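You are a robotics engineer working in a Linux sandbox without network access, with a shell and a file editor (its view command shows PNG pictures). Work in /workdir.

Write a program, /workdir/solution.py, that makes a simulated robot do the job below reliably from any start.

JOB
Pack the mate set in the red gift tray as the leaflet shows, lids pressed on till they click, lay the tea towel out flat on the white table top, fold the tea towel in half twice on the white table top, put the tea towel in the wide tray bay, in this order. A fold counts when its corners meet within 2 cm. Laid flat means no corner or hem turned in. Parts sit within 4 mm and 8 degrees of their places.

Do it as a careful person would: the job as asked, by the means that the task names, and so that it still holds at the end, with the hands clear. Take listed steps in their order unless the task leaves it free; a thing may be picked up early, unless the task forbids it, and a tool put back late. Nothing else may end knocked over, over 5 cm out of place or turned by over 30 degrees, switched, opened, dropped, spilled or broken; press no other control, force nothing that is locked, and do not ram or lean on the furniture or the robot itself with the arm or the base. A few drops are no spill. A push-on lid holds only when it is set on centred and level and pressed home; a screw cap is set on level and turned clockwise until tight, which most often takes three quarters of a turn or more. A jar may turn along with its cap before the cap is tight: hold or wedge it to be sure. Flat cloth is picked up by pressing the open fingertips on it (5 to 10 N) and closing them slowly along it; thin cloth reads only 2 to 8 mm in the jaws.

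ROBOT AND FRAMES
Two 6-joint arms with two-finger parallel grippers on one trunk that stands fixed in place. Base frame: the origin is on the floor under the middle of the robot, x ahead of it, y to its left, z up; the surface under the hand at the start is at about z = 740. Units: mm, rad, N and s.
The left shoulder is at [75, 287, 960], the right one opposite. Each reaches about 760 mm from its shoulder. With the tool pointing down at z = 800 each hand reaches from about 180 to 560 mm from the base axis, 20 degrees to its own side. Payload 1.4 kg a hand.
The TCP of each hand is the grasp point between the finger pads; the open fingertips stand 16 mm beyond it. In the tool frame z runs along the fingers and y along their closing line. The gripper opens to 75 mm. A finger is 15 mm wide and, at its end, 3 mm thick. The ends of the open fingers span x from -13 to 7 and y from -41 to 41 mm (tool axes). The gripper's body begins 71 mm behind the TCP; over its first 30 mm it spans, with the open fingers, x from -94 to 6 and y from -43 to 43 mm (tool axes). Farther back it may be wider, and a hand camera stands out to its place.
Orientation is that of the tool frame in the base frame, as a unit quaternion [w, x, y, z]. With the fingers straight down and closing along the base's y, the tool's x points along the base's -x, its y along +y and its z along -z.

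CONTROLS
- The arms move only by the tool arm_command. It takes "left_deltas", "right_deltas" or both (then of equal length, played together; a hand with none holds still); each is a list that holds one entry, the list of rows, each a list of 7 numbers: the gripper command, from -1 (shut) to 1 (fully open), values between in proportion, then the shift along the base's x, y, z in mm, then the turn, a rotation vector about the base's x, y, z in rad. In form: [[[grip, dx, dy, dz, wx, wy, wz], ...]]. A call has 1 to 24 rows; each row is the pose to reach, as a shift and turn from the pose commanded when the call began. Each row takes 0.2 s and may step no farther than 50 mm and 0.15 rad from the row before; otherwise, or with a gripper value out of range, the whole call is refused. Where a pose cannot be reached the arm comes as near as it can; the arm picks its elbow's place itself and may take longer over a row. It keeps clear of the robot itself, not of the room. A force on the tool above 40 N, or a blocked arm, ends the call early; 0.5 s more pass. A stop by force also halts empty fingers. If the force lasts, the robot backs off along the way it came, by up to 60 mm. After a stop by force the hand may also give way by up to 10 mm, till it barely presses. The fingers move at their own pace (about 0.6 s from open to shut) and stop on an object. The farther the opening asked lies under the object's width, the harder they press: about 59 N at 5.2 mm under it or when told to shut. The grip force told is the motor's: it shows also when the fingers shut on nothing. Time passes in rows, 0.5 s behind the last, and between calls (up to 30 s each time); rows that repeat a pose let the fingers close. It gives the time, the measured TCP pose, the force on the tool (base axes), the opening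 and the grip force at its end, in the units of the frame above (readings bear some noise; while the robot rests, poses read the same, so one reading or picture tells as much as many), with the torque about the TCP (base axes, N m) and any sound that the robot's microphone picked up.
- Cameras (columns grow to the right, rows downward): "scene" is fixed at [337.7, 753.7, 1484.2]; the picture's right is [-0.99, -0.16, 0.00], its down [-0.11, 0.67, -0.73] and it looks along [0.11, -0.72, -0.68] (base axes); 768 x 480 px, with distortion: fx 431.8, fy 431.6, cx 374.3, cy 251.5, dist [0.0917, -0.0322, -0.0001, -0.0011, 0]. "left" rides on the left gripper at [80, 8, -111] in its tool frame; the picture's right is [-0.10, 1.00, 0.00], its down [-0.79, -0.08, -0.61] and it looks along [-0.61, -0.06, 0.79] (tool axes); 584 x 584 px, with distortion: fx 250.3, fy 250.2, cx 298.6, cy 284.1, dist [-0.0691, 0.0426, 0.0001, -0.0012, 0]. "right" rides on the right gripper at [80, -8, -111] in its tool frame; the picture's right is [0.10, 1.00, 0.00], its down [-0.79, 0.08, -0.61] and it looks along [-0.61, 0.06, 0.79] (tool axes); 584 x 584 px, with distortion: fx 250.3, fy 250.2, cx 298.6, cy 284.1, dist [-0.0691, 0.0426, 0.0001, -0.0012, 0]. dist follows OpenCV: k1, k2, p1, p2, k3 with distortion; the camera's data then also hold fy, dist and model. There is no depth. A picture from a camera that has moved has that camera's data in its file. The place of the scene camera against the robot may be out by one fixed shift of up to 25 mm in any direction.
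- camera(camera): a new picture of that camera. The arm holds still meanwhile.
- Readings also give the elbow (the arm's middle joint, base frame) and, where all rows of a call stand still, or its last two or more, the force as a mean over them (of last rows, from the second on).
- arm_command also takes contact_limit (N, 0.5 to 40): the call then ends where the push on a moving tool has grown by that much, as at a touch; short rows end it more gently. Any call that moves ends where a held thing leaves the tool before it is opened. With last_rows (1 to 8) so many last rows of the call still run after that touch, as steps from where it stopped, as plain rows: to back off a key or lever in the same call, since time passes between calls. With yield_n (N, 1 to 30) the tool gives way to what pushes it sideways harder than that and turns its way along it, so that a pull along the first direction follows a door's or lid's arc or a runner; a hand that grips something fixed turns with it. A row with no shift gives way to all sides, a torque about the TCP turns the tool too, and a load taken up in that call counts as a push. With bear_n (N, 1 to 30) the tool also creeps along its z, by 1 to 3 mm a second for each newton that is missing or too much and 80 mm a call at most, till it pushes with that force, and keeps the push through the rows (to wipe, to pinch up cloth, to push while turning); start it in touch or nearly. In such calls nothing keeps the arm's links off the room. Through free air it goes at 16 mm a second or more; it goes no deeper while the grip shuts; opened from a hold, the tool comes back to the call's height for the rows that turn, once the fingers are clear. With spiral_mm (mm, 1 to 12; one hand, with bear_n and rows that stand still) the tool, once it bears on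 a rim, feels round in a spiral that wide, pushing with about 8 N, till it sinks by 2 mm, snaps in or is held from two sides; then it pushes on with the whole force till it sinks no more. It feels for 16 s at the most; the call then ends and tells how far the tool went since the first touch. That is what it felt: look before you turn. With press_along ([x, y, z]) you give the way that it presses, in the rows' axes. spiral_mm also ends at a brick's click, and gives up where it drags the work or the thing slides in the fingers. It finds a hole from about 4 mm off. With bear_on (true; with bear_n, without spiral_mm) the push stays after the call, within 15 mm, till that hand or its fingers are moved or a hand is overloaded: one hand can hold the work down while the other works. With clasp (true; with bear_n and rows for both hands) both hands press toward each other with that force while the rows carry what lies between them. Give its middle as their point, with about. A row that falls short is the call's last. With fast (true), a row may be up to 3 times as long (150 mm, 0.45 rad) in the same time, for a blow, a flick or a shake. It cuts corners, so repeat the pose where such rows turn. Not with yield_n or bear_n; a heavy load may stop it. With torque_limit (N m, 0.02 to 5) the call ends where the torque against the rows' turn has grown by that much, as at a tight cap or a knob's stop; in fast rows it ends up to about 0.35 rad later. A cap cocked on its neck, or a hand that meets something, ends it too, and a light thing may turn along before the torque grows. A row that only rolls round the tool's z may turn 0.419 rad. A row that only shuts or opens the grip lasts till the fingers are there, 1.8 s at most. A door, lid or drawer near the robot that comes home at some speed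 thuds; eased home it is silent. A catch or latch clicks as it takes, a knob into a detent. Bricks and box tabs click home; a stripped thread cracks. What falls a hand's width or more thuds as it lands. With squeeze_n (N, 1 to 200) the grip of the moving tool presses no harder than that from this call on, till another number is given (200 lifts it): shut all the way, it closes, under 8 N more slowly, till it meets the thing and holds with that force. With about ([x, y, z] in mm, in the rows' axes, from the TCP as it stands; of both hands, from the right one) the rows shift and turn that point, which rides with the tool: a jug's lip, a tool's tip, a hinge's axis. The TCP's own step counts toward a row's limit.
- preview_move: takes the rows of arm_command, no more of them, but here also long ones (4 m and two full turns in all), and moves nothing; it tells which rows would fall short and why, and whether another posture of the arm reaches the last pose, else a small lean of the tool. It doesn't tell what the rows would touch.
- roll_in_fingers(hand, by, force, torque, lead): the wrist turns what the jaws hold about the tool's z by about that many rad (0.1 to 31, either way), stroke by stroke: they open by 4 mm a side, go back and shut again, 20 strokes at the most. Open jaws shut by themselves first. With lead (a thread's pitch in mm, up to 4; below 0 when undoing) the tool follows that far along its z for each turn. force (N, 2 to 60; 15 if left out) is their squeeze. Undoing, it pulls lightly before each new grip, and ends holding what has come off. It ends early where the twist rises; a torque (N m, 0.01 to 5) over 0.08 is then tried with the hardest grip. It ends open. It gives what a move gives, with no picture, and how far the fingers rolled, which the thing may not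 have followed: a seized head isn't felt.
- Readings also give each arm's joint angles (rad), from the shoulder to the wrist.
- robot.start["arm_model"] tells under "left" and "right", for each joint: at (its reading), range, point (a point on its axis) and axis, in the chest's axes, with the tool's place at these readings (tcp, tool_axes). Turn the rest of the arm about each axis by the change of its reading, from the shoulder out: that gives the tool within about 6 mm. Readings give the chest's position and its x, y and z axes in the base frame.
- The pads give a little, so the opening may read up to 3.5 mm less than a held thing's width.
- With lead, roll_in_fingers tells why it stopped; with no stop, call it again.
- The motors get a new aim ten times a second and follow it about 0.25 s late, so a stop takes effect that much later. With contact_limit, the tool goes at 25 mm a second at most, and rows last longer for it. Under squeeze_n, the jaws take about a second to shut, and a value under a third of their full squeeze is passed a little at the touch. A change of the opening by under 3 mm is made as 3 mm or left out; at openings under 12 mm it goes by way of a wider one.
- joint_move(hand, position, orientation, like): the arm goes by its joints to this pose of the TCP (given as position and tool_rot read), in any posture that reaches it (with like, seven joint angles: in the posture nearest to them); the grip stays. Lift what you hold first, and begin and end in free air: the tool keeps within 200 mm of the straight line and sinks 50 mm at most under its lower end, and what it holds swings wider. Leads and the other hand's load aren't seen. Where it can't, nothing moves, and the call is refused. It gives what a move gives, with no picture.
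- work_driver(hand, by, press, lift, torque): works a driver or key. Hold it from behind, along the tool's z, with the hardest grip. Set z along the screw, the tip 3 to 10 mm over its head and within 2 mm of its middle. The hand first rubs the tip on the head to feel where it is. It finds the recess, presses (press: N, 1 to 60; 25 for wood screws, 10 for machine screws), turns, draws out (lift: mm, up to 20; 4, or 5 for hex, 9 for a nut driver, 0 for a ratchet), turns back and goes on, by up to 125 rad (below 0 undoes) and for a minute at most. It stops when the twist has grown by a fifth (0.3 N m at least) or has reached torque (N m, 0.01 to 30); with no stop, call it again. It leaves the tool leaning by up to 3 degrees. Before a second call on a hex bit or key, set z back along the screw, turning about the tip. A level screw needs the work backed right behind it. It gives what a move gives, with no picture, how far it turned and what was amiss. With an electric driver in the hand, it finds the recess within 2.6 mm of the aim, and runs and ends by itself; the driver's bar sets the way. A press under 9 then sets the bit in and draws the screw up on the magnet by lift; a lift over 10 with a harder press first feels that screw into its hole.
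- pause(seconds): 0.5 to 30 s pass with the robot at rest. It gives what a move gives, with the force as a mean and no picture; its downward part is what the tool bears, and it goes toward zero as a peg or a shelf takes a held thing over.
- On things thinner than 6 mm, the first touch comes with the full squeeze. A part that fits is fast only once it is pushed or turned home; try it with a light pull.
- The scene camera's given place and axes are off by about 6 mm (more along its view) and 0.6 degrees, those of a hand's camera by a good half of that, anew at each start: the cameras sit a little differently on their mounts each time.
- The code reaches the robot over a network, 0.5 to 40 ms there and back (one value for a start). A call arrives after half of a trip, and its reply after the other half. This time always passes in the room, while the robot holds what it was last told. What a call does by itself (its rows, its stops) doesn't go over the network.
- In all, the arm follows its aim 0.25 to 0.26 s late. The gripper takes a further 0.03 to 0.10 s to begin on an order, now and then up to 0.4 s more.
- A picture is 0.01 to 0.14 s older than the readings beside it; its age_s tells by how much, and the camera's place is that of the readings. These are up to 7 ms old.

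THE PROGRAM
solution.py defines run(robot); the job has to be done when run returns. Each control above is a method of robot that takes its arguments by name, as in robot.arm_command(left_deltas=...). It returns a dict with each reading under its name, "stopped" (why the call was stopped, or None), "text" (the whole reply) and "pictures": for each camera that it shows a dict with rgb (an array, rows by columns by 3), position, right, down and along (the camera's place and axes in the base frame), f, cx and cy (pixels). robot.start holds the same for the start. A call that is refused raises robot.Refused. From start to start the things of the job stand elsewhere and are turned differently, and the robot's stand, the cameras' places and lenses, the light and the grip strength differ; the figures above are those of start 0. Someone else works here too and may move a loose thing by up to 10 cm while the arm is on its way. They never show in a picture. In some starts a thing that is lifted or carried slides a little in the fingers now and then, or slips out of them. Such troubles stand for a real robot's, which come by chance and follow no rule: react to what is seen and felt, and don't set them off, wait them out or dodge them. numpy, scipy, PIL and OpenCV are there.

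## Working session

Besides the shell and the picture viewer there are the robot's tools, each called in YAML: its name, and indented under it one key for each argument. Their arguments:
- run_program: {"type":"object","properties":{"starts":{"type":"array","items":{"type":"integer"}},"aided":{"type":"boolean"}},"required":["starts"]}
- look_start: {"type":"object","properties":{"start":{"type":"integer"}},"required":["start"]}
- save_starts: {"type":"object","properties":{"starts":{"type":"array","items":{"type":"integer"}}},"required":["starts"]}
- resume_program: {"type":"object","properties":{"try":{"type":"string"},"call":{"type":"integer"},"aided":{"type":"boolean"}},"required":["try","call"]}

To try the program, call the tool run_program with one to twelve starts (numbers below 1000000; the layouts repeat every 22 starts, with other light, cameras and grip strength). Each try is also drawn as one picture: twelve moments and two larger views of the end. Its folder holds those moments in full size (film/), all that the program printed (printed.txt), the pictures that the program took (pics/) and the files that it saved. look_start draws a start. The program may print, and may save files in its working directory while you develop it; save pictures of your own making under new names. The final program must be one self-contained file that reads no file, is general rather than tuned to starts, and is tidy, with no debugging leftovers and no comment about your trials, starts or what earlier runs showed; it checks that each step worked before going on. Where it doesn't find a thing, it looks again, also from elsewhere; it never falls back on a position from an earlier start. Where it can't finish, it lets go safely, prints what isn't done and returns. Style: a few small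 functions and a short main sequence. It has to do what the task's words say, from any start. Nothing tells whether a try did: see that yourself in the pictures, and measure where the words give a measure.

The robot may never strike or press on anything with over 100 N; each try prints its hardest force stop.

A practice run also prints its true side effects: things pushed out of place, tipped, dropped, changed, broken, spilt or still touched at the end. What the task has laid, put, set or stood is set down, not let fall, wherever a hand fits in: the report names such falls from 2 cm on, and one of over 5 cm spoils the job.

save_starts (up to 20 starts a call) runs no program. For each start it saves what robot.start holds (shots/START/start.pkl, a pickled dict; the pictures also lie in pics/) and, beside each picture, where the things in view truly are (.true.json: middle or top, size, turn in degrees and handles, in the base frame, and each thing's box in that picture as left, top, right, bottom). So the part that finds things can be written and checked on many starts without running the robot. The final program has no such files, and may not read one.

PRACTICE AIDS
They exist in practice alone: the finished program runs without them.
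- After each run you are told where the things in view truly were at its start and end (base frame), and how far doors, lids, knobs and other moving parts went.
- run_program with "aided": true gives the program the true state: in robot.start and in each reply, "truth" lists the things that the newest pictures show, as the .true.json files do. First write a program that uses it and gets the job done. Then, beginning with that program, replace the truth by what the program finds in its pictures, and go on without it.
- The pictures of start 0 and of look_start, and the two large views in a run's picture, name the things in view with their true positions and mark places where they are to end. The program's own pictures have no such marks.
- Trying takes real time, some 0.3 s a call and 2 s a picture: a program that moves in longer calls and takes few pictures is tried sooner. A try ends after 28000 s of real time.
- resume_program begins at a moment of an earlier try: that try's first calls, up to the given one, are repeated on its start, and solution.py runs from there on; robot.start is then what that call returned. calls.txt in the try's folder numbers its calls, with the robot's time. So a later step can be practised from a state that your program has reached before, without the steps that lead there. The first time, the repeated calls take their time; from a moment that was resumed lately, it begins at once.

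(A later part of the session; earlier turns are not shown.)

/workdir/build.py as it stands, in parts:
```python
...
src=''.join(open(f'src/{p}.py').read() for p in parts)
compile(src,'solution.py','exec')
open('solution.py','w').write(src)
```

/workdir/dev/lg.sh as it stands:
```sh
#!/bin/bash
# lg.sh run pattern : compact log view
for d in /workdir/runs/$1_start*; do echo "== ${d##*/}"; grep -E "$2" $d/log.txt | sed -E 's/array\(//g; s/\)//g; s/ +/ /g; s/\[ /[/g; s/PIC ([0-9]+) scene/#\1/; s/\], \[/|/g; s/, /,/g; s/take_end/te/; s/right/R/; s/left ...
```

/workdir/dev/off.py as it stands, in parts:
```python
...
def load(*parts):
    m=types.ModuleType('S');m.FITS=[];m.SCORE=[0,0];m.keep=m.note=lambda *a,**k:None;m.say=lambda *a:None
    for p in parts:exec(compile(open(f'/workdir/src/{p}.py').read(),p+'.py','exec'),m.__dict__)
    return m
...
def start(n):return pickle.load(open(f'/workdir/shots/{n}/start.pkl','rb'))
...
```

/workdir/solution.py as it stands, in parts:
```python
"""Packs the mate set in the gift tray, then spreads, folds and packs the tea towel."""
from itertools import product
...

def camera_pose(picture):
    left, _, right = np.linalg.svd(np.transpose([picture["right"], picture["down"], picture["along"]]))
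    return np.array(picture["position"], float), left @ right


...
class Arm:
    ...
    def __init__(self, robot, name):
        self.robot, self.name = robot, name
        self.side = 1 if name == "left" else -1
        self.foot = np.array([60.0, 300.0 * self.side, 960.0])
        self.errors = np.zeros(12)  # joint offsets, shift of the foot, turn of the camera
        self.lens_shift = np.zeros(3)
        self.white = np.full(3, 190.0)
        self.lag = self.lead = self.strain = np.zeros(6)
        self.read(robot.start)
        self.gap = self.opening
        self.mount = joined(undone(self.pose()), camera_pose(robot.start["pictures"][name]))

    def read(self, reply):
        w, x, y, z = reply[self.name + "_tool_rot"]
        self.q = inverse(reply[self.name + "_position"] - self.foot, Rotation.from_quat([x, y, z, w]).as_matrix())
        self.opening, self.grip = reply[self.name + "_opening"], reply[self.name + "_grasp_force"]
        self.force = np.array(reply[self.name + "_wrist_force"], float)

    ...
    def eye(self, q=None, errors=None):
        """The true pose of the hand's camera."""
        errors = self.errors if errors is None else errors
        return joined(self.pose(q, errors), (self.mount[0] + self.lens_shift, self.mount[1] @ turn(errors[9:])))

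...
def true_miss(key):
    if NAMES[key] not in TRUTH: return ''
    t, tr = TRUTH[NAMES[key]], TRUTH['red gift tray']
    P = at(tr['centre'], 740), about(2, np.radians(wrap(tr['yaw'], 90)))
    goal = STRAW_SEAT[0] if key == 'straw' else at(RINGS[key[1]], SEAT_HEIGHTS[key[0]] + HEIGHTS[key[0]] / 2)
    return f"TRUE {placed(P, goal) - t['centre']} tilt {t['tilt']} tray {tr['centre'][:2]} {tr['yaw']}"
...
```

```bash
cd /workdir; cat > dev/fake.py <<'E'
"""a crude stand-in robot for dry runs of the towel code"""
import sys,pickle,numpy as np,cv2,os
from scipy.spatial.transform import Rotation as Ro
os.chdir('/tmp')
G={};exec(compile(open('/workdir/solution.py').read(),'solution.py','exec'),G)
at,toward,about=G['at'],G['toward'],G['about']
class Fake:
    class Refused(Exception):pass
    def __init__(s):
        s.start=pickle.load(open('/workdir/shots/0/start.pkl','rb'));s.st={k:v for k,v in s.start.items()};s.t=0;s.calls=0
        s.mount={n:G['joined'](G['undone'](s.pose(n)),G['camera_pose'](s.start['pictures'][n])) for n in('left','right')}
        s.towel=(at([208,-70],742),about(2,np.pi/2)@about(0,np.pi));s.size=(460,345);s.rays={}
    def pose(s,n):
        w,x,y,z=s.st[n+'_tool_rot'];return np.array(s.st[n+'_position'],float),Ro.from_quat([x,y,z,w]).as_matrix()
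    def reply(s):
        s.calls+=1;c=[G['placed'](s.towel,p).tolist() for p in([0,0,0],[460,0,0],[460,345,0],[0,345,0])]
        return dict(s.st,time_s=s.t,stopped=None,text='',truth=[dict(name='tea towel',own_corners=c,lies_open=1,top_z=745),dict(name='red gift tray',centre=[360,-390,757])])
    def arm_command(s,**k):
        for n in('left','right'):
            if n+'_deltas' in k:
                rows=np.array(k[n+'_deltas'][0]);assert 1<=len(rows)<=24 and np.isfinite(rows).all()
                p,f=s.pose(n);r=rows[-1];x,y,z,w=Ro.from_matrix(G['turn'](r[4:])@f).as_quat()
                s.st[n+'_position']=p+r[1:4];s.st[n+'_tool_rot']=[w,x,y,z];s.st[n+'_opening']=max(2,(r[0]+1)*37.5);s.st[n+'_grasp_force']=50*(r[0]<-.9)
        s.t+=.5+.2*len(rows);return s.reply()
    def camera(s,camera):
        P=dict(s.start['pictures'][camera])
        if camera!='scene':
            p,f=G['joined'](s.pose(camera),s.mount[camera]);P.update(position=p,right=f[:,0],down=f[:,1],along=f[:,2])
            if camera not in s.rays:
                uv=np.stack(np.meshgrid(np.arange(584.),np.arange(584.)),-1).reshape(-1,1,2)
                s.rays[camera]=np.c_[cv2.undistortPoints(uv,np.array([[P['f'],0,P['cx']],[0,P['fy'],P['cy']],[0,0,1]]),np.array(P['dist'],float))[:,0],np.ones(len(uv))]
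            d=s.rays[camera]@f.T;g=p+d*(742-p[2])/np.minimum(d[:,2:],-.01);x,y,_=G['placed'](G['undone'](s.towel),g).T
            on=(x>0)&(x<s.size[0])&(y>0)&(y<s.size[1]);e=np.minimum(x,460-x)
            gr=((e>18.6)&(e<34.6))|((e>46)&(e<53))|((e>80)&((((x-101.5+32.125)%64.25-32.125)/8.2)**2+(((y-48+41.5)%83-41.5)/15.8)**2<1))
            im=np.full((len(g),3),185,np.uint8);im[on]=200;im[on&gr]=(50,120,70);P['rgb']=im.reshape(584,584,3)
        return dict(s.reply(),pictures={camera:P})
R=Fake();G['ROBOT'].append(R) if 'ROBOT' in G else 0
class B:pass
b=B();b.left,b.right=G['Arm'](R,'left'),G['Arm'](R,'right');b.tray=np.array([360.,-390,740]),np.eye(3);b.tray_edge=-178;b.right_edge=-70;b.d=np.zeros(3)
E
cat > dev/dry.py <<'E'
from fake import *
G['V'].update(plan=("over near","far"),beside=36,lays=2,pinch2=(72,16));G['TAG'][0]='T'
c,g=G['overview'](b);print(len(c),R.t);y=G['take_heap'](b,g);print(y.values(),R.t)
for how in('near','over far'):G['lay_out'](b,{b.right:0,b.left:0},how);G['fingers']({b.left:0,b.right:0})
four=G['spread'](b);print([f[0] for f in four],R.t)
old=G['crease']
def crease(bench,tilts,end,yaw,size,drag):
    old(bench,tilts,end,yaw,size,drag)
    if yaw==110:f=about(2,np.radians(110))@about(0,np.pi);R.towel=at(end,742)-f@[230,172,0],f;R.size=460,172
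    else:f=about(2,np.radians(175))@about(0,np.pi);R.towel=at(end,742)-f@[230,86,0],f;R.size=230,172
G['crease']=crease
c=G['second_fold'](b,G['first_fold'](b,four));print(c,R.t);print(G['scoop'](b,c));G['lay_in_bay'](b);print(R.t,R.calls)
E
cd dev; time python3 dry.py; grep -E "stripe_end|MID|take_end" /tmp/log.txt | cut -c1-150
```

```text
4 7.8999999999999995
dict_values([0, 0]) 53.999999999999986
[array([208.2, -70.1, 742. ]), array([207.8, 389.9, 742. ]), array([553. , -70.1, 742. ]), array([552.8, 390.1, 742. ])] 307.0000000000005
(array([529. ,   4.6, 745. ]), array([[-1. ,  0.1,  0. ],
       [ 0.1,  1. ,  0. ],
       [ 0. ,  0. , -1. ]])) 414.20000000000033
True
458.9000000000002 310
stripe_end [352.9  30.5 742. ] [-1.   0.2  0. ] [[208. -70. 742.]
stripe_end [532.3 -43.  742. ] [-1. -0. -0.] [[208. -70. 742.]
stripe_end [550.  -46.6 742. ] [-1. -0. -0.] [[208. -70. 742.]
take_end right False [536.  -46.7 742. ] 0 140 42
stripe_end [208.1 -43.2 742. ] [ 1. -0. -0.] [[208. -70. 742.]
stripe_end [207.1 -43.2 742. ] [ 1. -0. -0.] [[208. -70. 742.]
take_end left False [221.  -79.3 742. ] 0 0 42
take_end right True [541. -41. 742.] 0 0 40
take_end left True [541.1 361.  742. ] 0 0 40
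take_end right True [540.8 -41.1 742. ] 0 0 40
take_end left True [541. 361. 742.] 0 0 40
take_end right True [220. -41. 742.] 0 0 40
take_end left True [219.8 361.  742. ] 0 0 40
MID [array([382.6, -55.1, 742. ]), array([382.4, 374.8, 742. ])] [380.5 160.  742. ]
MID2 [382.  148.8 746. ] 19.991907868617197 2 2 [[0.0, 0.0], [0.0, 0.0], [0.0, 0.0], [0.0, 0.0]]
MID3 2 50
real	0m13.809s
user	0m18.716s
sys	0m0.580s
```

run_program:
  starts: [0,1,2,3,4,5,6,7,8,10,11,12]
  aided: true

```text
start 0: the program ran to its end; ended at 351 s after 221 calls; force stops 0; side effects: none; picture: runs/031_start0/film.png
truly, at the start (base frame, mm): green yerba tin middle [650.0, -295.0, 789.0], turned -90.0 degrees; pink sugar tin middle [650.0, -375.0, 789.0], turned -90.0 degrees; orange coffee tin middle [650.0, -215.0, 789.0], turned -90.0 degrees; wooden mate cup middle [675.0, -500.0, 785.0], turned 43.0 degrees; steel drinking straw middle [567.0, -509.0, 770.0], turned -90.0 degrees; green tin lid middle [568.0, -215.0, 754.0], turned -90.0 degrees; pink tin lid middle [568.0, -295.0, 754.0], turned -90.0 degrees; orange tin lid middle [568.0, -375.0, 754.0], turned -90.0 degrees; tea towel middle [382.0, 142.0, 766.0], its own corners [[357.0, 121.0, 741.0], [512.0, 183.0, 741.0], [450.0, 93.0, 749.0], [258.0, 61.0, 741.0]], 17% lying open; white table top top [570.0, -90.0, 740.0], turned -90.0 degrees; wide tray bay top [360.0, -301.0, 745.0], turned -90.0 degrees; red gift tray middle [360.0, -390.0, 757.0], turned -90.0 degrees; mate set board middle [610.0, -390.0, 758.0], turned -90.0 degrees
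truly, at the end (base frame, mm): green yerba tin middle [650.0, -295.0, 789.0], turned -90.0 degrees; pink sugar tin middle [650.0, -375.0, 789.0], turned -90.0 degrees; orange coffee tin middle [650.0, -215.0, 789.0], turned -90.0 degrees; wooden mate cup middle [675.0, -500.0, 785.0], turned 43.0 degrees; steel drinking straw middle [567.0, -509.0, 770.0], turned -90.0 degrees; green tin lid middle [568.0, -215.0, 754.0], turned -90.0 degrees; pink tin lid middle [568.0, -295.0, 754.0], turned -90.0 degrees; orange tin lid middle [568.0, -375.0, 754.0], turned -90.0 degrees; tea towel middle [356.0, -322.0, 762.0], its own corners [[318.0, -245.0, 746.0], [400.0, -323.0, 748.0], [299.0, -402.0, 746.0], [327.0, -345.0, 756.0]], 20% lying open; white table top top [570.0, -90.0, 740.0], turned -90.0 degrees; wide tray bay top [360.0, -301.0, 745.0], turned -90.0 degrees; red gift tray middle [360.0, -390.0, 757.0], turned -90.0 degrees; mate set board middle [610.0, -390.0, 758.0], turned -90.0 degrees
spread(b)
  File "solution.py", line 1002, in spread
    raise Trouble("the towel does not lie flat")
<run_path>.Trouble: the towel does not lie flat

start 1: the program ran to its end; ended at 361 s after 205 calls; force stops 0; side effects: none; picture: runs/031_start1/film.png
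truly, at the start (base frame, mm): green yerba tin middle [655.0, -244.0, 787.0], turned -5.0 degrees; pink sugar tin middle [600.0, -325.0, 789.0], turned -90.0 degrees; orange coffee tin middle [634.0, -424.0, 789.0], turned -105.0 degrees; wooden mate cup middle [594.0, -520.0, 785.0], turned 111.0 degrees; steel drinking straw middle [517.0, -459.0, 770.0], turned -90.0 degrees; green tin lid middle [518.0, -165.0, 754.0], turned -90.0 degrees; pink tin lid middle [518.0, -245.0, 754.0], turned -90.0 degrees; orange tin lid middle [518.0, -325.0, 754.0], turned -90.0 degrees; tea towel middle [335.0, 210.0, 766.0], its own corners [[324.0, 186.0, 741.0], [463.0, 234.0, 741.0], [404.0, 150.0, 759.0], [213.0, 160.0, 741.0]], 16% lying open; white table top top [520.0, -40.0, 740.0], turned -90.0 degrees; wide tray bay top [310.0, -251.0, 745.0], turned -90.0 degrees; red gift tray middle [310.0, -340.0, 757.0], turned -90.0 degrees; mate set board middle [560.0, -340.0, 758.0], turned -90.0 degrees
truly, at the end (base frame, mm): green yerba tin middle [655.0, -244.0, 787.0], turned -5.0 degrees; pink sugar tin middle [600.0, -325.0, 789.0], turned -90.0 degrees; orange coffee tin middle [634.0, -424.0, 789.0], turned -105.0 degrees; wooden mate cup middle [594.0, -520.0, 785.0], turned 111.0 degrees; steel drinking straw middle [517.0, -459.0, 770.0], turned -90.0 degrees; green tin lid middle [518.0, -165.0, 754.0], turned -90.0 degrees; pink tin lid middle [518.0, -245.0, 754.0], turned -90.0 degrees; orange tin lid middle [518.0, -325.0, 754.0], turned -90.0 degrees; tea towel middle [516.0, 219.0, 748.0], its own corners [[371.0, 330.0, 741.0], [545.0, -37.0, 741.0], [358.0, 104.0, 743.0], [543.0, 489.0, 741.0]], 47% lying open; white table top top [520.0,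 -40.0, 740.0], turned -90.0 degrees; wide tray bay top [310.0, -251.0, 745.0], turned -90.0 degrees; red gift tray middle [310.0, -340.0, 757.0], turned -90.0 degrees; mate set board middle [560.0, -340.0, 758.0], turned -90.0 degrees
spread(b)
  File "solution.py", line 1002, in spread
    raise Trouble("the towel does not lie flat")
<run_path>.Trouble: the towel does not lie flat

start 2: the program ran to its end; ended at 428 s after 235 calls; force stops 0; side effects: none; picture: runs/031_start2/film.png
truly, at the start (base frame, mm): green yerba tin middle [600.0, -245.0, 789.0], turned -90.0 degrees; pink sugar tin middle [617.0, -336.0, 789.0], turned -146.0 degrees; orange coffee tin middle [602.0, -134.0, 789.0], turned 124.0 degrees; wooden mate cup middle [633.0, -499.0, 785.0], turned -156.0 degrees; steel drinking straw middle [518.0, -459.0, 770.0], turned -90.0 degrees; green tin lid middle [518.0, -165.0, 754.0], turned -90.0 degrees; pink tin lid middle [518.0, -245.0, 754.0], turned -90.0 degrees; orange tin lid middle [518.0, -325.0, 754.0], turned -90.0 degrees; tea towel middle [377.0, 155.0, 764.0], its own corners [[360.0, 144.0, 741.0], [520.0, 132.0, 741.0], [421.0, 77.0, 741.0], [236.0, 141.0, 741.0]], 18% lying open; white table top top [520.0, -40.0, 740.0], turned -90.0 degrees; wide tray bay top [310.0, -251.0, 745.0], turned -90.0 degrees; red gift tray middle [310.0, -340.0, 757.0], turned -90.0 degrees; mate set board middle [560.0, -340.0, 758.0], turned -90.0 degrees; mate set leaflet middle [736.0, 167.0, 873.0], turned -82.0 degrees
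truly, at the end (base frame, mm): green yerba tin middle [600.0, -245.0, 789.0], turned -90.0 degrees; pink sugar tin middle [617.0, -336.0, 789.0], turned -146.0 degrees; orange coffee tin middle [602.0, -134.0, 789.0], turned 124.0 degrees; wooden mate cup middle [633.0, -499.0, 785.0], turned -156.0 degrees; steel drinking straw middle [518.0, -459.0, 770.0], turned -90.0 degrees; green tin lid middle [518.0, -165.0, 754.0], turned -90.0 degrees; pink tin lid middle [518.0, -245.0, 754.0], turned -90.0 degrees; orange tin lid middle [518.0, -325.0, 754.0], turned -90.0 degrees; tea towel middle [457.0, 173.0, 745.0], its own corners [[263.0, 367.0, 748.0], [380.0, -86.0, 741.0], [498.0, -21.0, 741.0], [568.0, 433.0, 753.0]], 74% lying open; white table top top [520.0, -40.0, 740.0], turned -90.0 degrees; wide tray bay top [310.0, -251.0, 745.0], turned -90.0 degrees; red gift tray middle [310.0, -340.0, 757.0], turned -90.0 degrees; mate set board middle [560.0, -340.0, 758.0], turned -90.0 degrees
spread(b)
  File "solution.py", line 1002, in spread
    raise Trouble("the towel does not lie flat")
<run_path>.Trouble: the towel does not lie flat

start 3: the program ran to its end; ended at 193 s after 116 calls; force stops 0; side effects: none; picture: runs/031_start3/film.png
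truly, at the start (base frame, mm): green yerba tin middle [656.0, -364.0, 787.0], turned 65.0 degrees; pink sugar tin middle [577.0, -576.0, 789.0], turned 74.0 degrees; orange coffee tin middle [618.0, -161.0, 787.0], turned 132.0 degrees; wooden mate cup middle [600.0, -465.0, 785.0], turned -90.0 degrees; steel drinking straw middle [517.0, -510.0, 770.0], turned -90.0 degrees; green tin lid middle [518.0, -215.0, 754.0], turned -90.0 degrees; pink tin lid middle [518.0, -295.0, 754.0], turned -90.0 degrees; orange tin lid middle [518.0, -375.0, 754.0], turned -90.0 degrees; tea towel middle [360.0, 95.0, 769.0], its own corners [[335.0, 73.0, 741.0], [496.0, 90.0, 741.0], [413.0, 27.0, 782.0], [222.0, 47.0, 741.0]], 17% lying open; white table top top [520.0, -90.0, 740.0], turned -90.0 degrees; wide tray bay top [310.0, -301.0, 745.0], turned -90.0 degrees; red gift tray middle [310.0, -390.0, 757.0], turned -90.0 degrees; mate set board middle [560.0, -390.0, 758.0], turned -90.0 degrees
truly, at the end (base frame, mm): green yerba tin middle [656.0, -364.0, 787.0], turned 65.0 degrees; pink sugar tin middle [577.0, -576.0, 789.0], turned 74.0 degrees; orange coffee tin middle [618.0, -161.0, 787.0], turned 132.0 degrees; wooden mate cup middle [600.0, -465.0, 785.0], turned -90.0 degrees; steel drinking straw middle [517.0, -510.0, 770.0], turned -90.0 degrees; green tin lid middle [518.0, -215.0, 754.0], turned -90.0 degrees; pink tin lid middle [518.0, -295.0, 754.0], turned -90.0 degrees; orange tin lid middle [518.0, -375.0, 754.0], turned -90.0 degrees; tea towel middle [367.0, 316.0, 752.0], its own corners [[341.0, 372.0, 741.0], [310.0, 209.0, 741.0], [179.0, 314.0, 746.0], [553.0, 373.0, 743.0]], 33% lying open; white table top top [520.0, -90.0, 740.0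], turned -90.0 degrees; wide tray bay top [310.0, -301.0, 745.0], turned -90.0 degrees; red gift tray middle [310.0, -390.0, 757.0], turned -90.0 degrees; mate set board middle [560.0, -390.0, 758.0], turned -90.0 degrees
", line 686, in pinch_pose
    raise Trouble(f"the {arm.name} hand cannot reach the towel")
<run_path>.Trouble: the right hand cannot reach the towel

start 4: the program ran to its end; ended at 386 s after 214 calls; force stops 0; side effects: none; picture: runs/031_start4/film.png
truly, at the start (base frame, mm): green yerba tin middle [592.0, -232.0, 789.0], turned -16.0 degrees; pink sugar tin middle [566.0, -465.0, 789.0], turned 86.0 degrees; orange coffee tin middle [628.0, -91.0, 789.0], turned 49.0 degrees; wooden mate cup middle [636.0, -323.0, 785.0], turned -68.0 degrees; steel drinking straw middle [515.0, -420.0, 770.0], turned -90.0 degrees; green tin lid middle [516.0, -125.0, 754.0], turned -90.0 degrees; pink tin lid middle [516.0, -205.0, 754.0], turned -90.0 degrees; orange tin lid middle [516.0, -285.0, 754.0], turned -90.0 degrees; tea towel middle [365.0, 202.0, 764.0], its own corners [[334.0, 200.0, 741.0], [498.0, 203.0, 741.0], [412.0, 131.0, 741.0], [206.0, 194.0, 741.0]], 19% lying open; white table top top [520.0, 10.0, 740.0], turned -90.0 degrees; wide tray bay top [310.0, -201.0, 745.0], turned -90.0 degrees; red gift tray middle [310.0, -290.0, 757.0], turned -90.0 degrees; mate set board middle [558.0, -300.0, 758.0], turned -90.0 degrees; mate set leaflet middle [697.0, 200.0, 873.0], turned -76.0 degrees
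truly, at the end (base frame, mm): green yerba tin middle [592.0, -232.0, 789.0], turned -16.0 degrees; pink sugar tin middle [566.0, -465.0, 789.0], turned 86.0 degrees; orange coffee tin middle [628.0, -91.0, 789.0], turned 49.0 degrees; wooden mate cup middle [636.0, -323.0, 785.0], turned -68.0 degrees; steel drinking straw middle [515.0, -420.0, 770.0], turned -90.0 degrees; green tin lid middle [516.0, -125.0, 754.0], turned -90.0 degrees; pink tin lid middle [516.0, -205.0, 754.0], turned -90.0 degrees; orange tin lid middle [516.0, -285.0, 754.0], turned -90.0 degrees; tea towel middle [458.0, 135.0, 748.0], its own corners [[276.0, 336.0, 743.0], [309.0, -34.0, 741.0], [554.0, -42.0, 744.0], [568.0, 314.0, 749.0]], 65% lying open; white table top top [520.0, 10.0, 740.0], turned -90.0 degrees; wide tray bay top [310.0, -201.0, 745.0], turned -90.0 degrees; red gift tray middle [310.0, -290.0, 757.0], turned -90.0 degrees; mate set board middle [558.0, -300.0, 758.0], turned -90.0 degrees
spread(b)
  File "solution.py", line 1002, in spread
    raise Trouble("the towel does not lie flat")
<run_path>.Trouble: the towel does not lie flat

start 5: the program ran to its end; ended at 350 s after 192 calls; force stops 0; side effects: none; picture: runs/031_start5/film.png
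truly, at the start (base frame, mm): green yerba tin middle [632.0, -253.0, 789.0], turned -157.0 degrees; pink sugar tin middle [595.0, -361.0, 789.0], turned -1.0 degrees; orange coffee tin middle [600.0, -169.0, 789.0], turned -90.0 degrees; wooden mate cup middle [570.0, -456.0, 785.0], turned -109.0 degrees; steel drinking straw middle [516.0, -464.0, 770.0], turned -90.0 degrees; green tin lid middle [518.0, -169.0, 754.0], turned -90.0 degrees; pink tin lid middle [517.0, -249.0, 754.0], turned -90.0 degrees; orange tin lid middle [517.0, -329.0, 754.0], turned -90.0 degrees; tea towel middle [332.0, 164.0, 763.0], its own corners [[307.0, 150.0, 741.0], [471.0, 162.0, 741.0], [387.0, 92.0, 770.0], [204.0, 137.0, 741.0]], 18% lying open; white table top top [520.0, -40.0, 740.0], turned -90.0 degrees; wide tray bay top [310.0, -251.0, 745.0], turned -90.0 degrees; red gift tray middle [310.0, -340.0, 757.0], turned -90.0 degrees; mate set board middle [559.0, -344.0, 758.0], turned -90.0 degrees
truly, at the end (base frame, mm): green yerba tin middle [632.0, -253.0, 789.0], turned -157.0 degrees; pink sugar tin middle [595.0, -361.0, 789.0], turned -1.0 degrees; orange coffee tin middle [600.0, -169.0, 789.0], turned -90.0 degrees; wooden mate cup middle [570.0, -456.0, 785.0], turned -109.0 degrees; steel drinking straw middle [516.0, -464.0, 770.0], turned -90.0 degrees; green tin lid middle [518.0, -169.0, 754.0], turned -90.0 degrees; pink tin lid middle [517.0, -249.0, 754.0], turned -90.0 degrees; orange tin lid middle [517.0, -329.0, 754.0], turned -90.0 degrees; tea towel middle [485.0, 149.0, 748.0], its own corners [[364.0, 323.0, 743.0], [484.0, -77.0, 752.0], [473.0, -12.0, 760.0], [578.0, 417.0, 744.0]], 62% lying open; white table top top [520.0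, -40.0, 740.0], turned -90.0 degrees; wide tray bay top [310.0, -251.0, 745.0], turned -90.0 degrees; red gift tray middle [310.0, -340.0, 757.0], turned -90.0 degrees; mate set board middle [559.0, -344.0, 758.0], turned -90.0 degrees
spread(b)
  File "solution.py", line 1002, in spread
    raise Trouble("the towel does not lie flat")
<run_path>.Trouble: the towel does not lie flat

start 6: the program ran to its end; ended at 437 s after 248 calls; force stops 0; side effects: none; picture: runs/031_start6/film.png
truly, at the start (base frame, mm): green yerba tin middle [600.0, -245.0, 789.0], turned -90.0 degrees; pink sugar tin middle [632.0, -364.0, 789.0], turned 147.0 degrees; orange coffee tin middle [600.0, -165.0, 789.0], turned -90.0 degrees; wooden mate cup middle [637.0, -480.0, 785.0], turned -118.0 degrees; steel drinking straw middle [518.0, -459.0, 770.0], turned -90.0 degrees; green tin lid middle [518.0, -165.0, 754.0], turned -90.0 degrees; pink tin lid middle [518.0, -245.0, 754.0], turned -90.0 degrees; orange tin lid middle [518.0, -325.0, 754.0], turned -90.0 degrees; tea towel middle [408.0, 182.0, 765.0], its own corners [[392.0, 166.0, 741.0], [545.0, 198.0, 741.0], [468.0, 118.0, 756.0], [273.0, 133.0, 741.0]], 18% lying open; white table top top [520.0, -40.0, 740.0], turned -90.0 degrees; wide tray bay top [310.0, -251.0, 745.0], turned -90.0 degrees; red gift tray middle [310.0, -340.0, 757.0], turned -90.0 degrees; mate set board middle [560.0, -340.0, 758.0], turned -90.0 degrees
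truly, at the end (base frame, mm): green yerba tin middle [600.0, -245.0, 789.0], turned -90.0 degrees; pink sugar tin middle [632.0, -364.0, 789.0], turned 147.0 degrees; orange coffee tin middle [600.0, -165.0, 789.0], turned -90.0 degrees; wooden mate cup middle [637.0, -480.0, 785.0], turned -118.0 degrees; steel drinking straw middle [518.0, -459.0, 770.0], turned -90.0 degrees; green tin lid middle [518.0, -165.0, 754.0], turned -90.0 degrees; pink tin lid middle [518.0, -245.0, 754.0], turned -90.0 degrees; orange tin lid middle [518.0, -325.0, 754.0], turned -90.0 degrees; tea towel middle [421.0, 149.0, 743.0], its own corners [[285.0, 383.0, 741.0], [261.0, -84.0, 741.0], [554.0, -96.0, 747.0], [589.0, 371.0, 741.0]], 89% lying open; white table top top [520.0, -40.0, 740.0], turned -90.0 degrees; wide tray bay top [310.0, -251.0, 745.0], turned -90.0 degrees; red gift tray middle [310.0, -340.0, 757.0], turned -90.0 degrees; mate set board middle [560.0, -340.0, 758.0], turned -90.0 degrees
spread(b)
  File "solution.py", line 1002, in spread
    raise Trouble("the towel does not lie flat")
<run_path>.Trouble: the towel does not lie flat

start 7: the program ran to its end; ended at 347 s after 192 calls; force stops 0; side effects: none; picture: runs/031_start7/film.png
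truly, at the start (base frame, mm): green yerba tin middle [653.0, -193.0, 787.0], turned 25.0 degrees; pink sugar tin middle [600.0, -275.0, 789.0], turned -90.0 degrees; orange coffee tin middle [618.0, -63.0, 787.0], turned 147.0 degrees; wooden mate cup middle [575.0, -405.0, 785.0], turned 17.0 degrees; steel drinking straw middle [517.0, -410.0, 770.0], turned -90.0 degrees; green tin lid middle [518.0, -115.0, 754.0], turned -90.0 degrees; pink tin lid middle [518.0, -195.0, 754.0], turned -90.0 degrees; orange tin lid middle [518.0, -275.0, 754.0], turned -90.0 degrees; tea towel middle [388.0, 191.0, 763.0], its own corners [[368.0, 174.0, 741.0], [525.0, 175.0, 741.0], [434.0, 114.0, 749.0], [222.0, 211.0, 742.0]], 19% lying open; white table top top [520.0, 10.0, 740.0], turned -90.0 degrees; wide tray bay top [310.0, -201.0, 745.0], turned -90.0 degrees; red gift tray middle [310.0, -290.0, 757.0], turned -90.0 degrees; mate set board middle [560.0, -290.0, 758.0], turned -90.0 degrees
truly, at the end (base frame, mm): green yerba tin middle [653.0, -193.0, 787.0], turned 25.0 degrees; pink sugar tin middle [600.0, -275.0, 789.0], turned -90.0 degrees; orange coffee tin middle [618.0, -63.0, 787.0], turned 147.0 degrees; wooden mate cup middle [575.0, -405.0, 785.0], turned 17.0 degrees; steel drinking straw middle [517.0, -410.0, 770.0], turned -90.0 degrees; green tin lid middle [518.0, -115.0, 754.0], turned -90.0 degrees; pink tin lid middle [518.0, -195.0, 754.0], turned -90.0 degrees; orange tin lid middle [518.0, -275.0, 754.0], turned -90.0 degrees; tea towel middle [457.0, 194.0, 744.0], its own corners [[286.0, 325.0, 743.0], [356.0, -45.0, 741.0], [503.0, -24.0, 752.0], [514.0, 358.0, 756.0]], 66% lying open; white table top top [520.0, 10.0, 740.0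], turned -90.0 degrees; wide tray bay top [310.0, -201.0, 745.0], turned -90.0 degrees; red gift tray middle [310.0, -290.0, 757.0], turned -90.0 degrees; mate set board middle [560.0, -290.0, 758.0], turned -90.0 degrees
spread(b)
  File "solution.py", line 1002, in spread
    raise Trouble("the towel does not lie flat")
<run_path>.Trouble: the towel does not lie flat

start 8: the program ran to its end; ended at 452 s after 257 calls; force stops 0; side effects: none; picture: runs/031_start8/film.png
truly, at the start (base frame, mm): green yerba tin middle [600.0, -295.0, 789.0], turned -90.0 degrees; pink sugar tin middle [652.0, -375.0, 787.0], turned 88.0 degrees; orange coffee tin middle [633.0, -177.0, 789.0], turned 21.0 degrees; wooden mate cup middle [585.0, -514.0, 785.0], turned 179.0 degrees; steel drinking straw middle [517.0, -509.0, 770.0], turned -90.0 degrees; green tin lid middle [511.0, -178.0, 754.0], turned 0.0 degrees; pink tin lid middle [518.0, -295.0, 754.0], turned -90.0 degrees; orange tin lid middle [518.0, -375.0, 754.0], turned -90.0 degrees; tea towel middle [377.0, 111.0, 766.0], its own corners [[368.0, 85.0, 741.0], [513.0, 118.0, 741.0], [435.0, 43.0, 762.0], [239.0, 62.0, 741.0]], 17% lying open; white table top top [520.0, -90.0, 740.0], turned -90.0 degrees; wide tray bay top [310.0, -301.0, 745.0], turned -90.0 degrees; red gift tray middle [310.0, -390.0, 757.0], turned -90.0 degrees; mate set board middle [560.0, -390.0, 758.0], turned -90.0 degrees
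truly, at the end (base frame, mm): green yerba tin middle [600.0, -295.0, 789.0], turned -90.0 degrees; pink sugar tin middle [652.0, -375.0, 787.0], turned 88.0 degrees; orange coffee tin middle [633.0, -177.0, 789.0], turned 21.0 degrees; wooden mate cup middle [585.0, -514.0, 785.0], turned 179.0 degrees; steel drinking straw middle [517.0, -510.0, 770.0], turned -90.0 degrees; green tin lid middle [511.0, -179.0, 754.0], turned 1.0 degrees; pink tin lid middle [518.0, -295.0, 754.0], turned -90.0 degrees; orange tin lid middle [518.0, -375.0, 754.0], turned -90.0 degrees; tea towel middle [398.0, 170.0, 742.0], its own corners [[306.0, 364.0, 741.0], [218.0, -62.0, 741.0], [569.0, -69.0, 745.0], [561.0, 399.0, 744.0]], 95% lying open; white table top top [520.0, -90.0, 740.0], turned -90.0 degrees; wide tray bay top [310.0, -301.0, 745.0], turned -90.0 degrees; red gift tray middle [310.0, -390.0, 757.0], turned -90.0 degrees; mate set board middle [560.0, -390.0, 758.0], turned -90.0 degrees
spread(b)
  File "solution.py", line 1002, in spread
    raise Trouble("the towel does not lie flat")
<run_path>.Trouble: the towel does not lie flat

start 10: the program ran to its end; ended at 364 s after 204 calls; force stops 0; side effects: none; picture: runs/031_start10/film.png
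truly, at the start (base frame, mm): green yerba tin middle [600.0, -295.0, 789.0], turned -90.0 degrees; pink sugar tin middle [632.0, -442.0, 789.0], turned 76.0 degrees; orange coffee tin middle [624.0, -193.0, 789.0], turned 11.0 degrees; wooden mate cup middle [653.0, -540.0, 783.0], turned -80.0 degrees; steel drinking straw middle [517.0, -509.0, 770.0], turned -90.0 degrees; green tin lid middle [518.0, -215.0, 754.0], turned -90.0 degrees; pink tin lid middle [518.0, -295.0, 754.0], turned -90.0 degrees; orange tin lid middle [518.0, -375.0, 754.0], turned -90.0 degrees; tea towel middle [400.0, 82.0, 764.0], its own corners [[393.0, 62.0, 741.0], [519.0, 151.0, 741.0], [489.0, 43.0, 741.0], [286.0, 1.0, 741.0]], 18% lying open; white table top top [520.0, -90.0, 740.0], turned -90.0 degrees; wide tray bay top [310.0, -301.0, 745.0], turned -90.0 degrees; red gift tray middle [310.0, -390.0, 757.0], turned -90.0 degrees; mate set leaflet middle [693.0, 92.0, 873.0], turned -104.0 degrees; mate set board middle [560.0, -390.0, 758.0], turned -90.0 degrees
truly, at the end (base frame, mm): green yerba tin middle [600.0, -295.0, 789.0], turned -90.0 degrees; pink sugar tin middle [632.0, -442.0, 789.0], turned 76.0 degrees; orange coffee tin middle [624.0, -193.0, 789.0], turned 11.0 degrees; wooden mate cup middle [653.0, -540.0, 783.0], turned -80.0 degrees; steel drinking straw middle [517.0, -510.0, 770.0], turned -90.0 degrees; green tin lid middle [518.0, -215.0, 754.0], turned -90.0 degrees; pink tin lid middle [518.0, -295.0, 754.0], turned -90.0 degrees; orange tin lid middle [518.0, -375.0, 754.0], turned -90.0 degrees; tea towel middle [473.0, 173.0, 746.0], its own corners [[414.0, 384.0, 741.0], [344.0, -46.0, 741.0], [492.0, -44.0, 768.0], [529.0,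 361.0, 741.0]], 58% lying open; white table top top [520.0, -90.0, 740.0], turned -90.0 degrees; wide tray bay top [310.0, -301.0, 745.0], turned -90.0 degrees; red gift tray middle [310.0, -390.0, 757.0], turned -90.0 degrees; mate set board middle [560.0, -390.0, 758.0], turned -90.0 degrees
spread(b)
  File "solution.py", line 1002, in spread
    raise Trouble("the towel does not lie flat")
<run_path>.Trouble: the towel does not lie flat

start 11: the program ran to its end; ended at 375 s after 206 calls; force stops 0; side effects: none; picture: runs/031_start11/film.png
truly, at the start (base frame, mm): green yerba tin middle [595.0, -453.0, 789.0], turned -136.0 degrees; pink sugar tin middle [600.0, -275.0, 789.0], turned -90.0 degrees; orange coffee tin middle [618.0, -90.0, 789.0], turned 9.0 degrees; wooden mate cup middle [600.0, -365.0, 785.0], turned -90.0 degrees; steel drinking straw middle [517.0, -409.0, 770.0], turned -90.0 degrees; green tin lid middle [518.0, -115.0, 754.0], turned -90.0 degrees; pink tin lid middle [548.0, -199.0, 754.0], turned 1.0 degrees; orange tin lid middle [637.0, -188.0, 754.0], turned 23.0 degrees; tea towel middle [351.0, 199.0, 766.0], its own corners [[323.0, 185.0, 741.0], [486.0, 197.0, 741.0], [399.0, 121.0, 755.0], [180.0, 215.0, 741.0]], 19% lying open; white table top top [520.0, 10.0, 740.0], turned -90.0 degrees; wide tray bay top [310.0, -201.0, 745.0], turned -90.0 degrees; red gift tray middle [310.0, -290.0, 757.0], turned -90.0 degrees; mate set board middle [560.0, -290.0, 758.0], turned -90.0 degrees
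truly, at the end (base frame, mm): green yerba tin middle [595.0, -453.0, 789.0], turned -136.0 degrees; pink sugar tin middle [600.0, -275.0, 789.0], turned -90.0 degrees; orange coffee tin middle [618.0, -90.0, 789.0], turned 9.0 degrees; wooden mate cup middle [600.0, -365.0, 785.0], turned -90.0 degrees; steel drinking straw middle [517.0, -409.0, 770.0], turned -90.0 degrees; green tin lid middle [518.0, -115.0, 754.0], turned -90.0 degrees; pink tin lid middle [548.0, -199.0, 754.0], turned 1.0 degrees; orange tin lid middle [637.0, -188.0, 754.0], turned 23.0 degrees; tea towel middle [447.0, 242.0, 744.0], its own corners [[368.0, 487.0, 741.0], [241.0, 46.0, 741.0], [556.0, -21.0, 741.0], [612.0, 417.0, 741.0]], 85% lying open; white table top top [520.0, 10.0, 740.0], turned -90.0 degrees; wide tray bay top [310.0, -201.0, 745.0], turned -90.0 degrees; red gift tray middle [310.0, -290.0, 757.0], turned -90.0 degrees; mate set board middle [560.0, -290.0, 758.0], turned -90.0 degrees
spread(b)
  File "solution.py", line 1002, in spread
    raise Trouble("the towel does not lie flat")
<run_path>.Trouble: the towel does not lie flat

start 12: the program ran to its end; ended at 366 s after 208 calls; force stops 0; side effects: none; picture: runs/031_start12/film.png
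truly, at the start (base frame, mm): green yerba tin middle [600.0, -295.0, 789.0], turned -90.0 degrees; pink sugar tin middle [600.0, -375.0, 789.0], turned -90.0 degrees; orange coffee tin middle [600.0, -215.0, 789.0], turned -90.0 degrees; wooden mate cup middle [656.0, -498.0, 783.0], turned -96.0 degrees; steel drinking straw middle [518.0, -509.0, 770.0], turned -90.0 degrees; green tin lid middle [516.0, -168.0, 753.0], turned 18.0 degrees; pink tin lid middle [518.0, -295.0, 754.0], turned -90.0 degrees; orange tin lid middle [518.0, -375.0, 754.0], turned -90.0 degrees; tea towel middle [409.0, 132.0, 764.0], its own corners [[399.0, 112.0, 741.0], [532.0, 190.0, 741.0], [489.0, 76.0, 741.0], [299.0, 53.0, 741.0]], 18% lying open; white table top top [520.0, -90.0, 740.0], turned -90.0 degrees; wide tray bay top [310.0, -301.0, 745.0], turned -90.0 degrees; red gift tray middle [310.0, -390.0, 757.0], turned -90.0 degrees; mate set board middle [560.0, -390.0, 758.0], turned -90.0 degrees
truly, at the end (base frame, mm): green yerba tin middle [600.0, -295.0, 789.0], turned -90.0 degrees; pink sugar tin middle [600.0, -375.0, 789.0], turned -90.0 degrees; orange coffee tin middle [600.0, -215.0, 789.0], turned -90.0 degrees; wooden mate cup middle [656.0, -498.0, 783.0], turned -96.0 degrees; steel drinking straw middle [518.0, -509.0, 770.0], turned -90.0 degrees; green tin lid middle [516.0, -168.0, 753.0], turned 18.0 degrees; pink tin lid middle [518.0, -295.0, 754.0], turned -90.0 degrees; orange tin lid middle [518.0, -375.0, 754.0], turned -90.0 degrees; tea towel middle [488.0, 157.0, 746.0], its own corners [[324.0, 350.0, 741.0], [444.0, -82.0, 741.0], [444.0, -31.0, 752.0], [523.0, 422.0, 743.0]], 56% lying open; white table top top [520.0, -90.0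, 740.0], turned -90.0 degrees; wide tray bay top [310.0, -301.0, 745.0], turned -90.0 degrees; red gift tray middle [310.0, -390.0, 757.0], turned -90.0 degrees; mate set board middle [560.0, -390.0, 758.0], turned -90.0 degrees
spread(b)
  File "solution.py", line 1002, in spread
    raise Trouble("the towel does not lie flat")
<run_path>.Trouble: the towel does not lie flat
```

```bash
cd /workdir/dev; ./lg.sh 031 "variant|held \[|FLAT|RESULT|MID[23]|Trouble|Error" | cut -c1-900; python3 top.py 6 $(for s in 0 1 2 3 4 5; do echo 031_start$s:12-999; done)
```

```text
== 031_start0
variant {'lays': 4,'plan': ('near','over near','far','beside': 36,'pinch2': (72,16};held [(3.4,17.9];held [(0.0,44.8];held [(0.0,45.7];held [(0.0,44.8];held [(0.0,45.4];held [(0.0,45.0];held [(0.0,45.2];held [(0.0,45.5];held [(0.0,45.2];held [(0.0,45.3];held [(0.0,0.1];held [(2.7,14.1]; raise Trouble("the towel does not lie flat";<run_path>.Trouble: the towel does not lie flat;
== 031_start1
variant {'lays': 4,'plan': ('over far','far','beside': 36,'pinch2': (72,16};held [(3.3,53.2];held [(2.2,52.8];held [(8.4,25.5];held [(4.6,13.3];held [(2.4,52.9];held [(3.1,5.7];held [(3.1,52.6];held [(0.0,40.4];held [(2.6,52.4]; raise Trouble("the towel does not lie flat";<run_path>.Trouble: the towel does not lie flat;
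== 031_start10
variant {'lays': 4,'plan': ('over far','far','beside': 36,'pinch2': (72,16};held [(3.5,6.8];held [(0.0,43.0];held [(2.3,56.4];held [(3.4,6.4];held [(7.6,21.7];held [(3.1,18.8];held [(4.3,55.9];held [(8.0,23.0];held [(4.3,55.6]; raise Trouble("the towel does not lie flat";<run_path>.Trouble: the towel does not lie flat;
== 031_start11
variant {'lays': 4,'plan': ('near','over near','far','beside': 55,'pinch2': (62,12};held [(3.7,57.1];held [(2.3,10.7];held [(2.9,11.2];held [(8.1,35.2];held [(1.9,57.3];held [(0.0,43.7];held [(2.5,6.6];held [(2.6,11.5];held [(2.6,8.6]; raise Trouble("the towel does not lie flat";<run_path>.Trouble: the towel does not lie flat;
== 031_start12
variant {'lays': 4,'plan': ('over far','far','beside': 55,'pinch2': (62,12};held [(3.2,12.8];held [(0.0,46.3];held [(1.6,59.9];held [(4.4,12.3];held [(4.4,16.8];held [(2.8,8.7];held [(3.6,59.9];held [(3.6,15.1];held [(4.0,12.1]; raise Trouble("the towel does not lie flat";<run_path>.Trouble: the towel does not lie flat;
== 031_start2
variant {'lays': 4,'plan': ('near','over near','far','beside': 55,'pinch2': (62,12};held [(4.4,13.0];held [(1.6,52.9];held [(2.4,53.4];held [(1.6,53.0];held [(2.6,5.6];held [(0.0,41.0];held [(0.0,40.6];held [(2.2,52.7];held [(3.8,9.0];held [(0.0,40.7];held [(0.0,37.9];held [(2.2,52.8]; raise Trouble("the towel does not lie flat";<run_path>.Trouble: the towel does not lie flat;
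== 031_start3
variant {'lays': 4,'plan': ('over far','far','beside': 55,'pinch2': (62,12};held [(2.2,49.9];held [(1.9,49.8];held [(8.4,23.2];held [(3.1,50.7]; raise Trouble(f"the {arm.name} hand cannot reach the towel";<run_path>.Trouble: the R hand cannot reach the towel;
== 031_start4
variant {'lays': 4,'plan': ('near','over near','far','beside': 36,'pinch2': (72,16};held [(4.3,49.9];held [(1.4,50.0];held [(4.1,49.8];held [(0.2,0.0];held [(0.0,38.9];held [(2.4,49.7];held [(4.3,14.4];held [(3.1,50.0];held [(3.4,15.9];held [(2.9,11.5]; raise Trouble("the towel does not lie flat";<run_path>.Trouble: the towel does not lie flat;
== 031_start5
variant {'lays': 4,'plan': ('over far','far','beside': 36,'pinch2': (72,16};held [(3.8,17.8];held [(2.0,6.2];held [(4.0,10.3];held [(3.2,5.5];held [(3.0,50.3];held [(2.8,7.7];held [(3.4,14.5];held [(2.8,12.7]; raise Trouble("the towel does not lie flat";<run_path>.Trouble: the towel does not lie flat;
== 031_start6
variant {'lays': 4,'plan': ('near','over near','far','beside': 55,'pinch2': (62,12};held [(4.0,6.7];held [(2.2,9.4];held [(2.4,57.9];held [(2.4,58.8];held [(2.6,9.7];held [(0.0,44.4];held [(0.0,44.7];held [(1.9,58.2];held [(0.0,44.7];held [(2.1,57.3];held [(0.0,42.8];held [(1.0,0.1];held [(2.2,57.6]; raise Trouble("the towel does not lie flat";<run_path>.Trouble: the towel does not lie flat;
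== 031_start7
variant {'lays': 4,'plan': ('over far','far','beside': 55,'pinch2': (62,12};held [(2.4,5.8];held [(2.4,8.8];held [(3.0,14.7];held [(2.7,5.1];held [(2.4,9.2];held [(3.8,54.1];held [(3.2,53.9];held [(3.8,53.6]; raise Trouble("the towel does not lie flat";<run_path>.Trouble: the towel does not lie flat;
== 031_start8
variant {'lays': 4,'plan': ('near','over near','far','beside': 36,'pinch2': (72,16};held [(2.2,59.7];held [(1.3,60.1];held [(0.0,46.0];held [(2.2,60.1];held [(0.0,46.5];held [(0.0,46.1];held [(1.9,60.3];held [(1.6,60.1];held [(0.0,45.9];held [(0.0,0.0];held [(2.2,60.3];held [(2.6,7.5];held [(0.0,45.8];held [(0.0,46.1];held [(2.2,60.2]; raise Trouble("the towel does not lie flat";<run_path>.Trouble: the towel does not lie flat;
```

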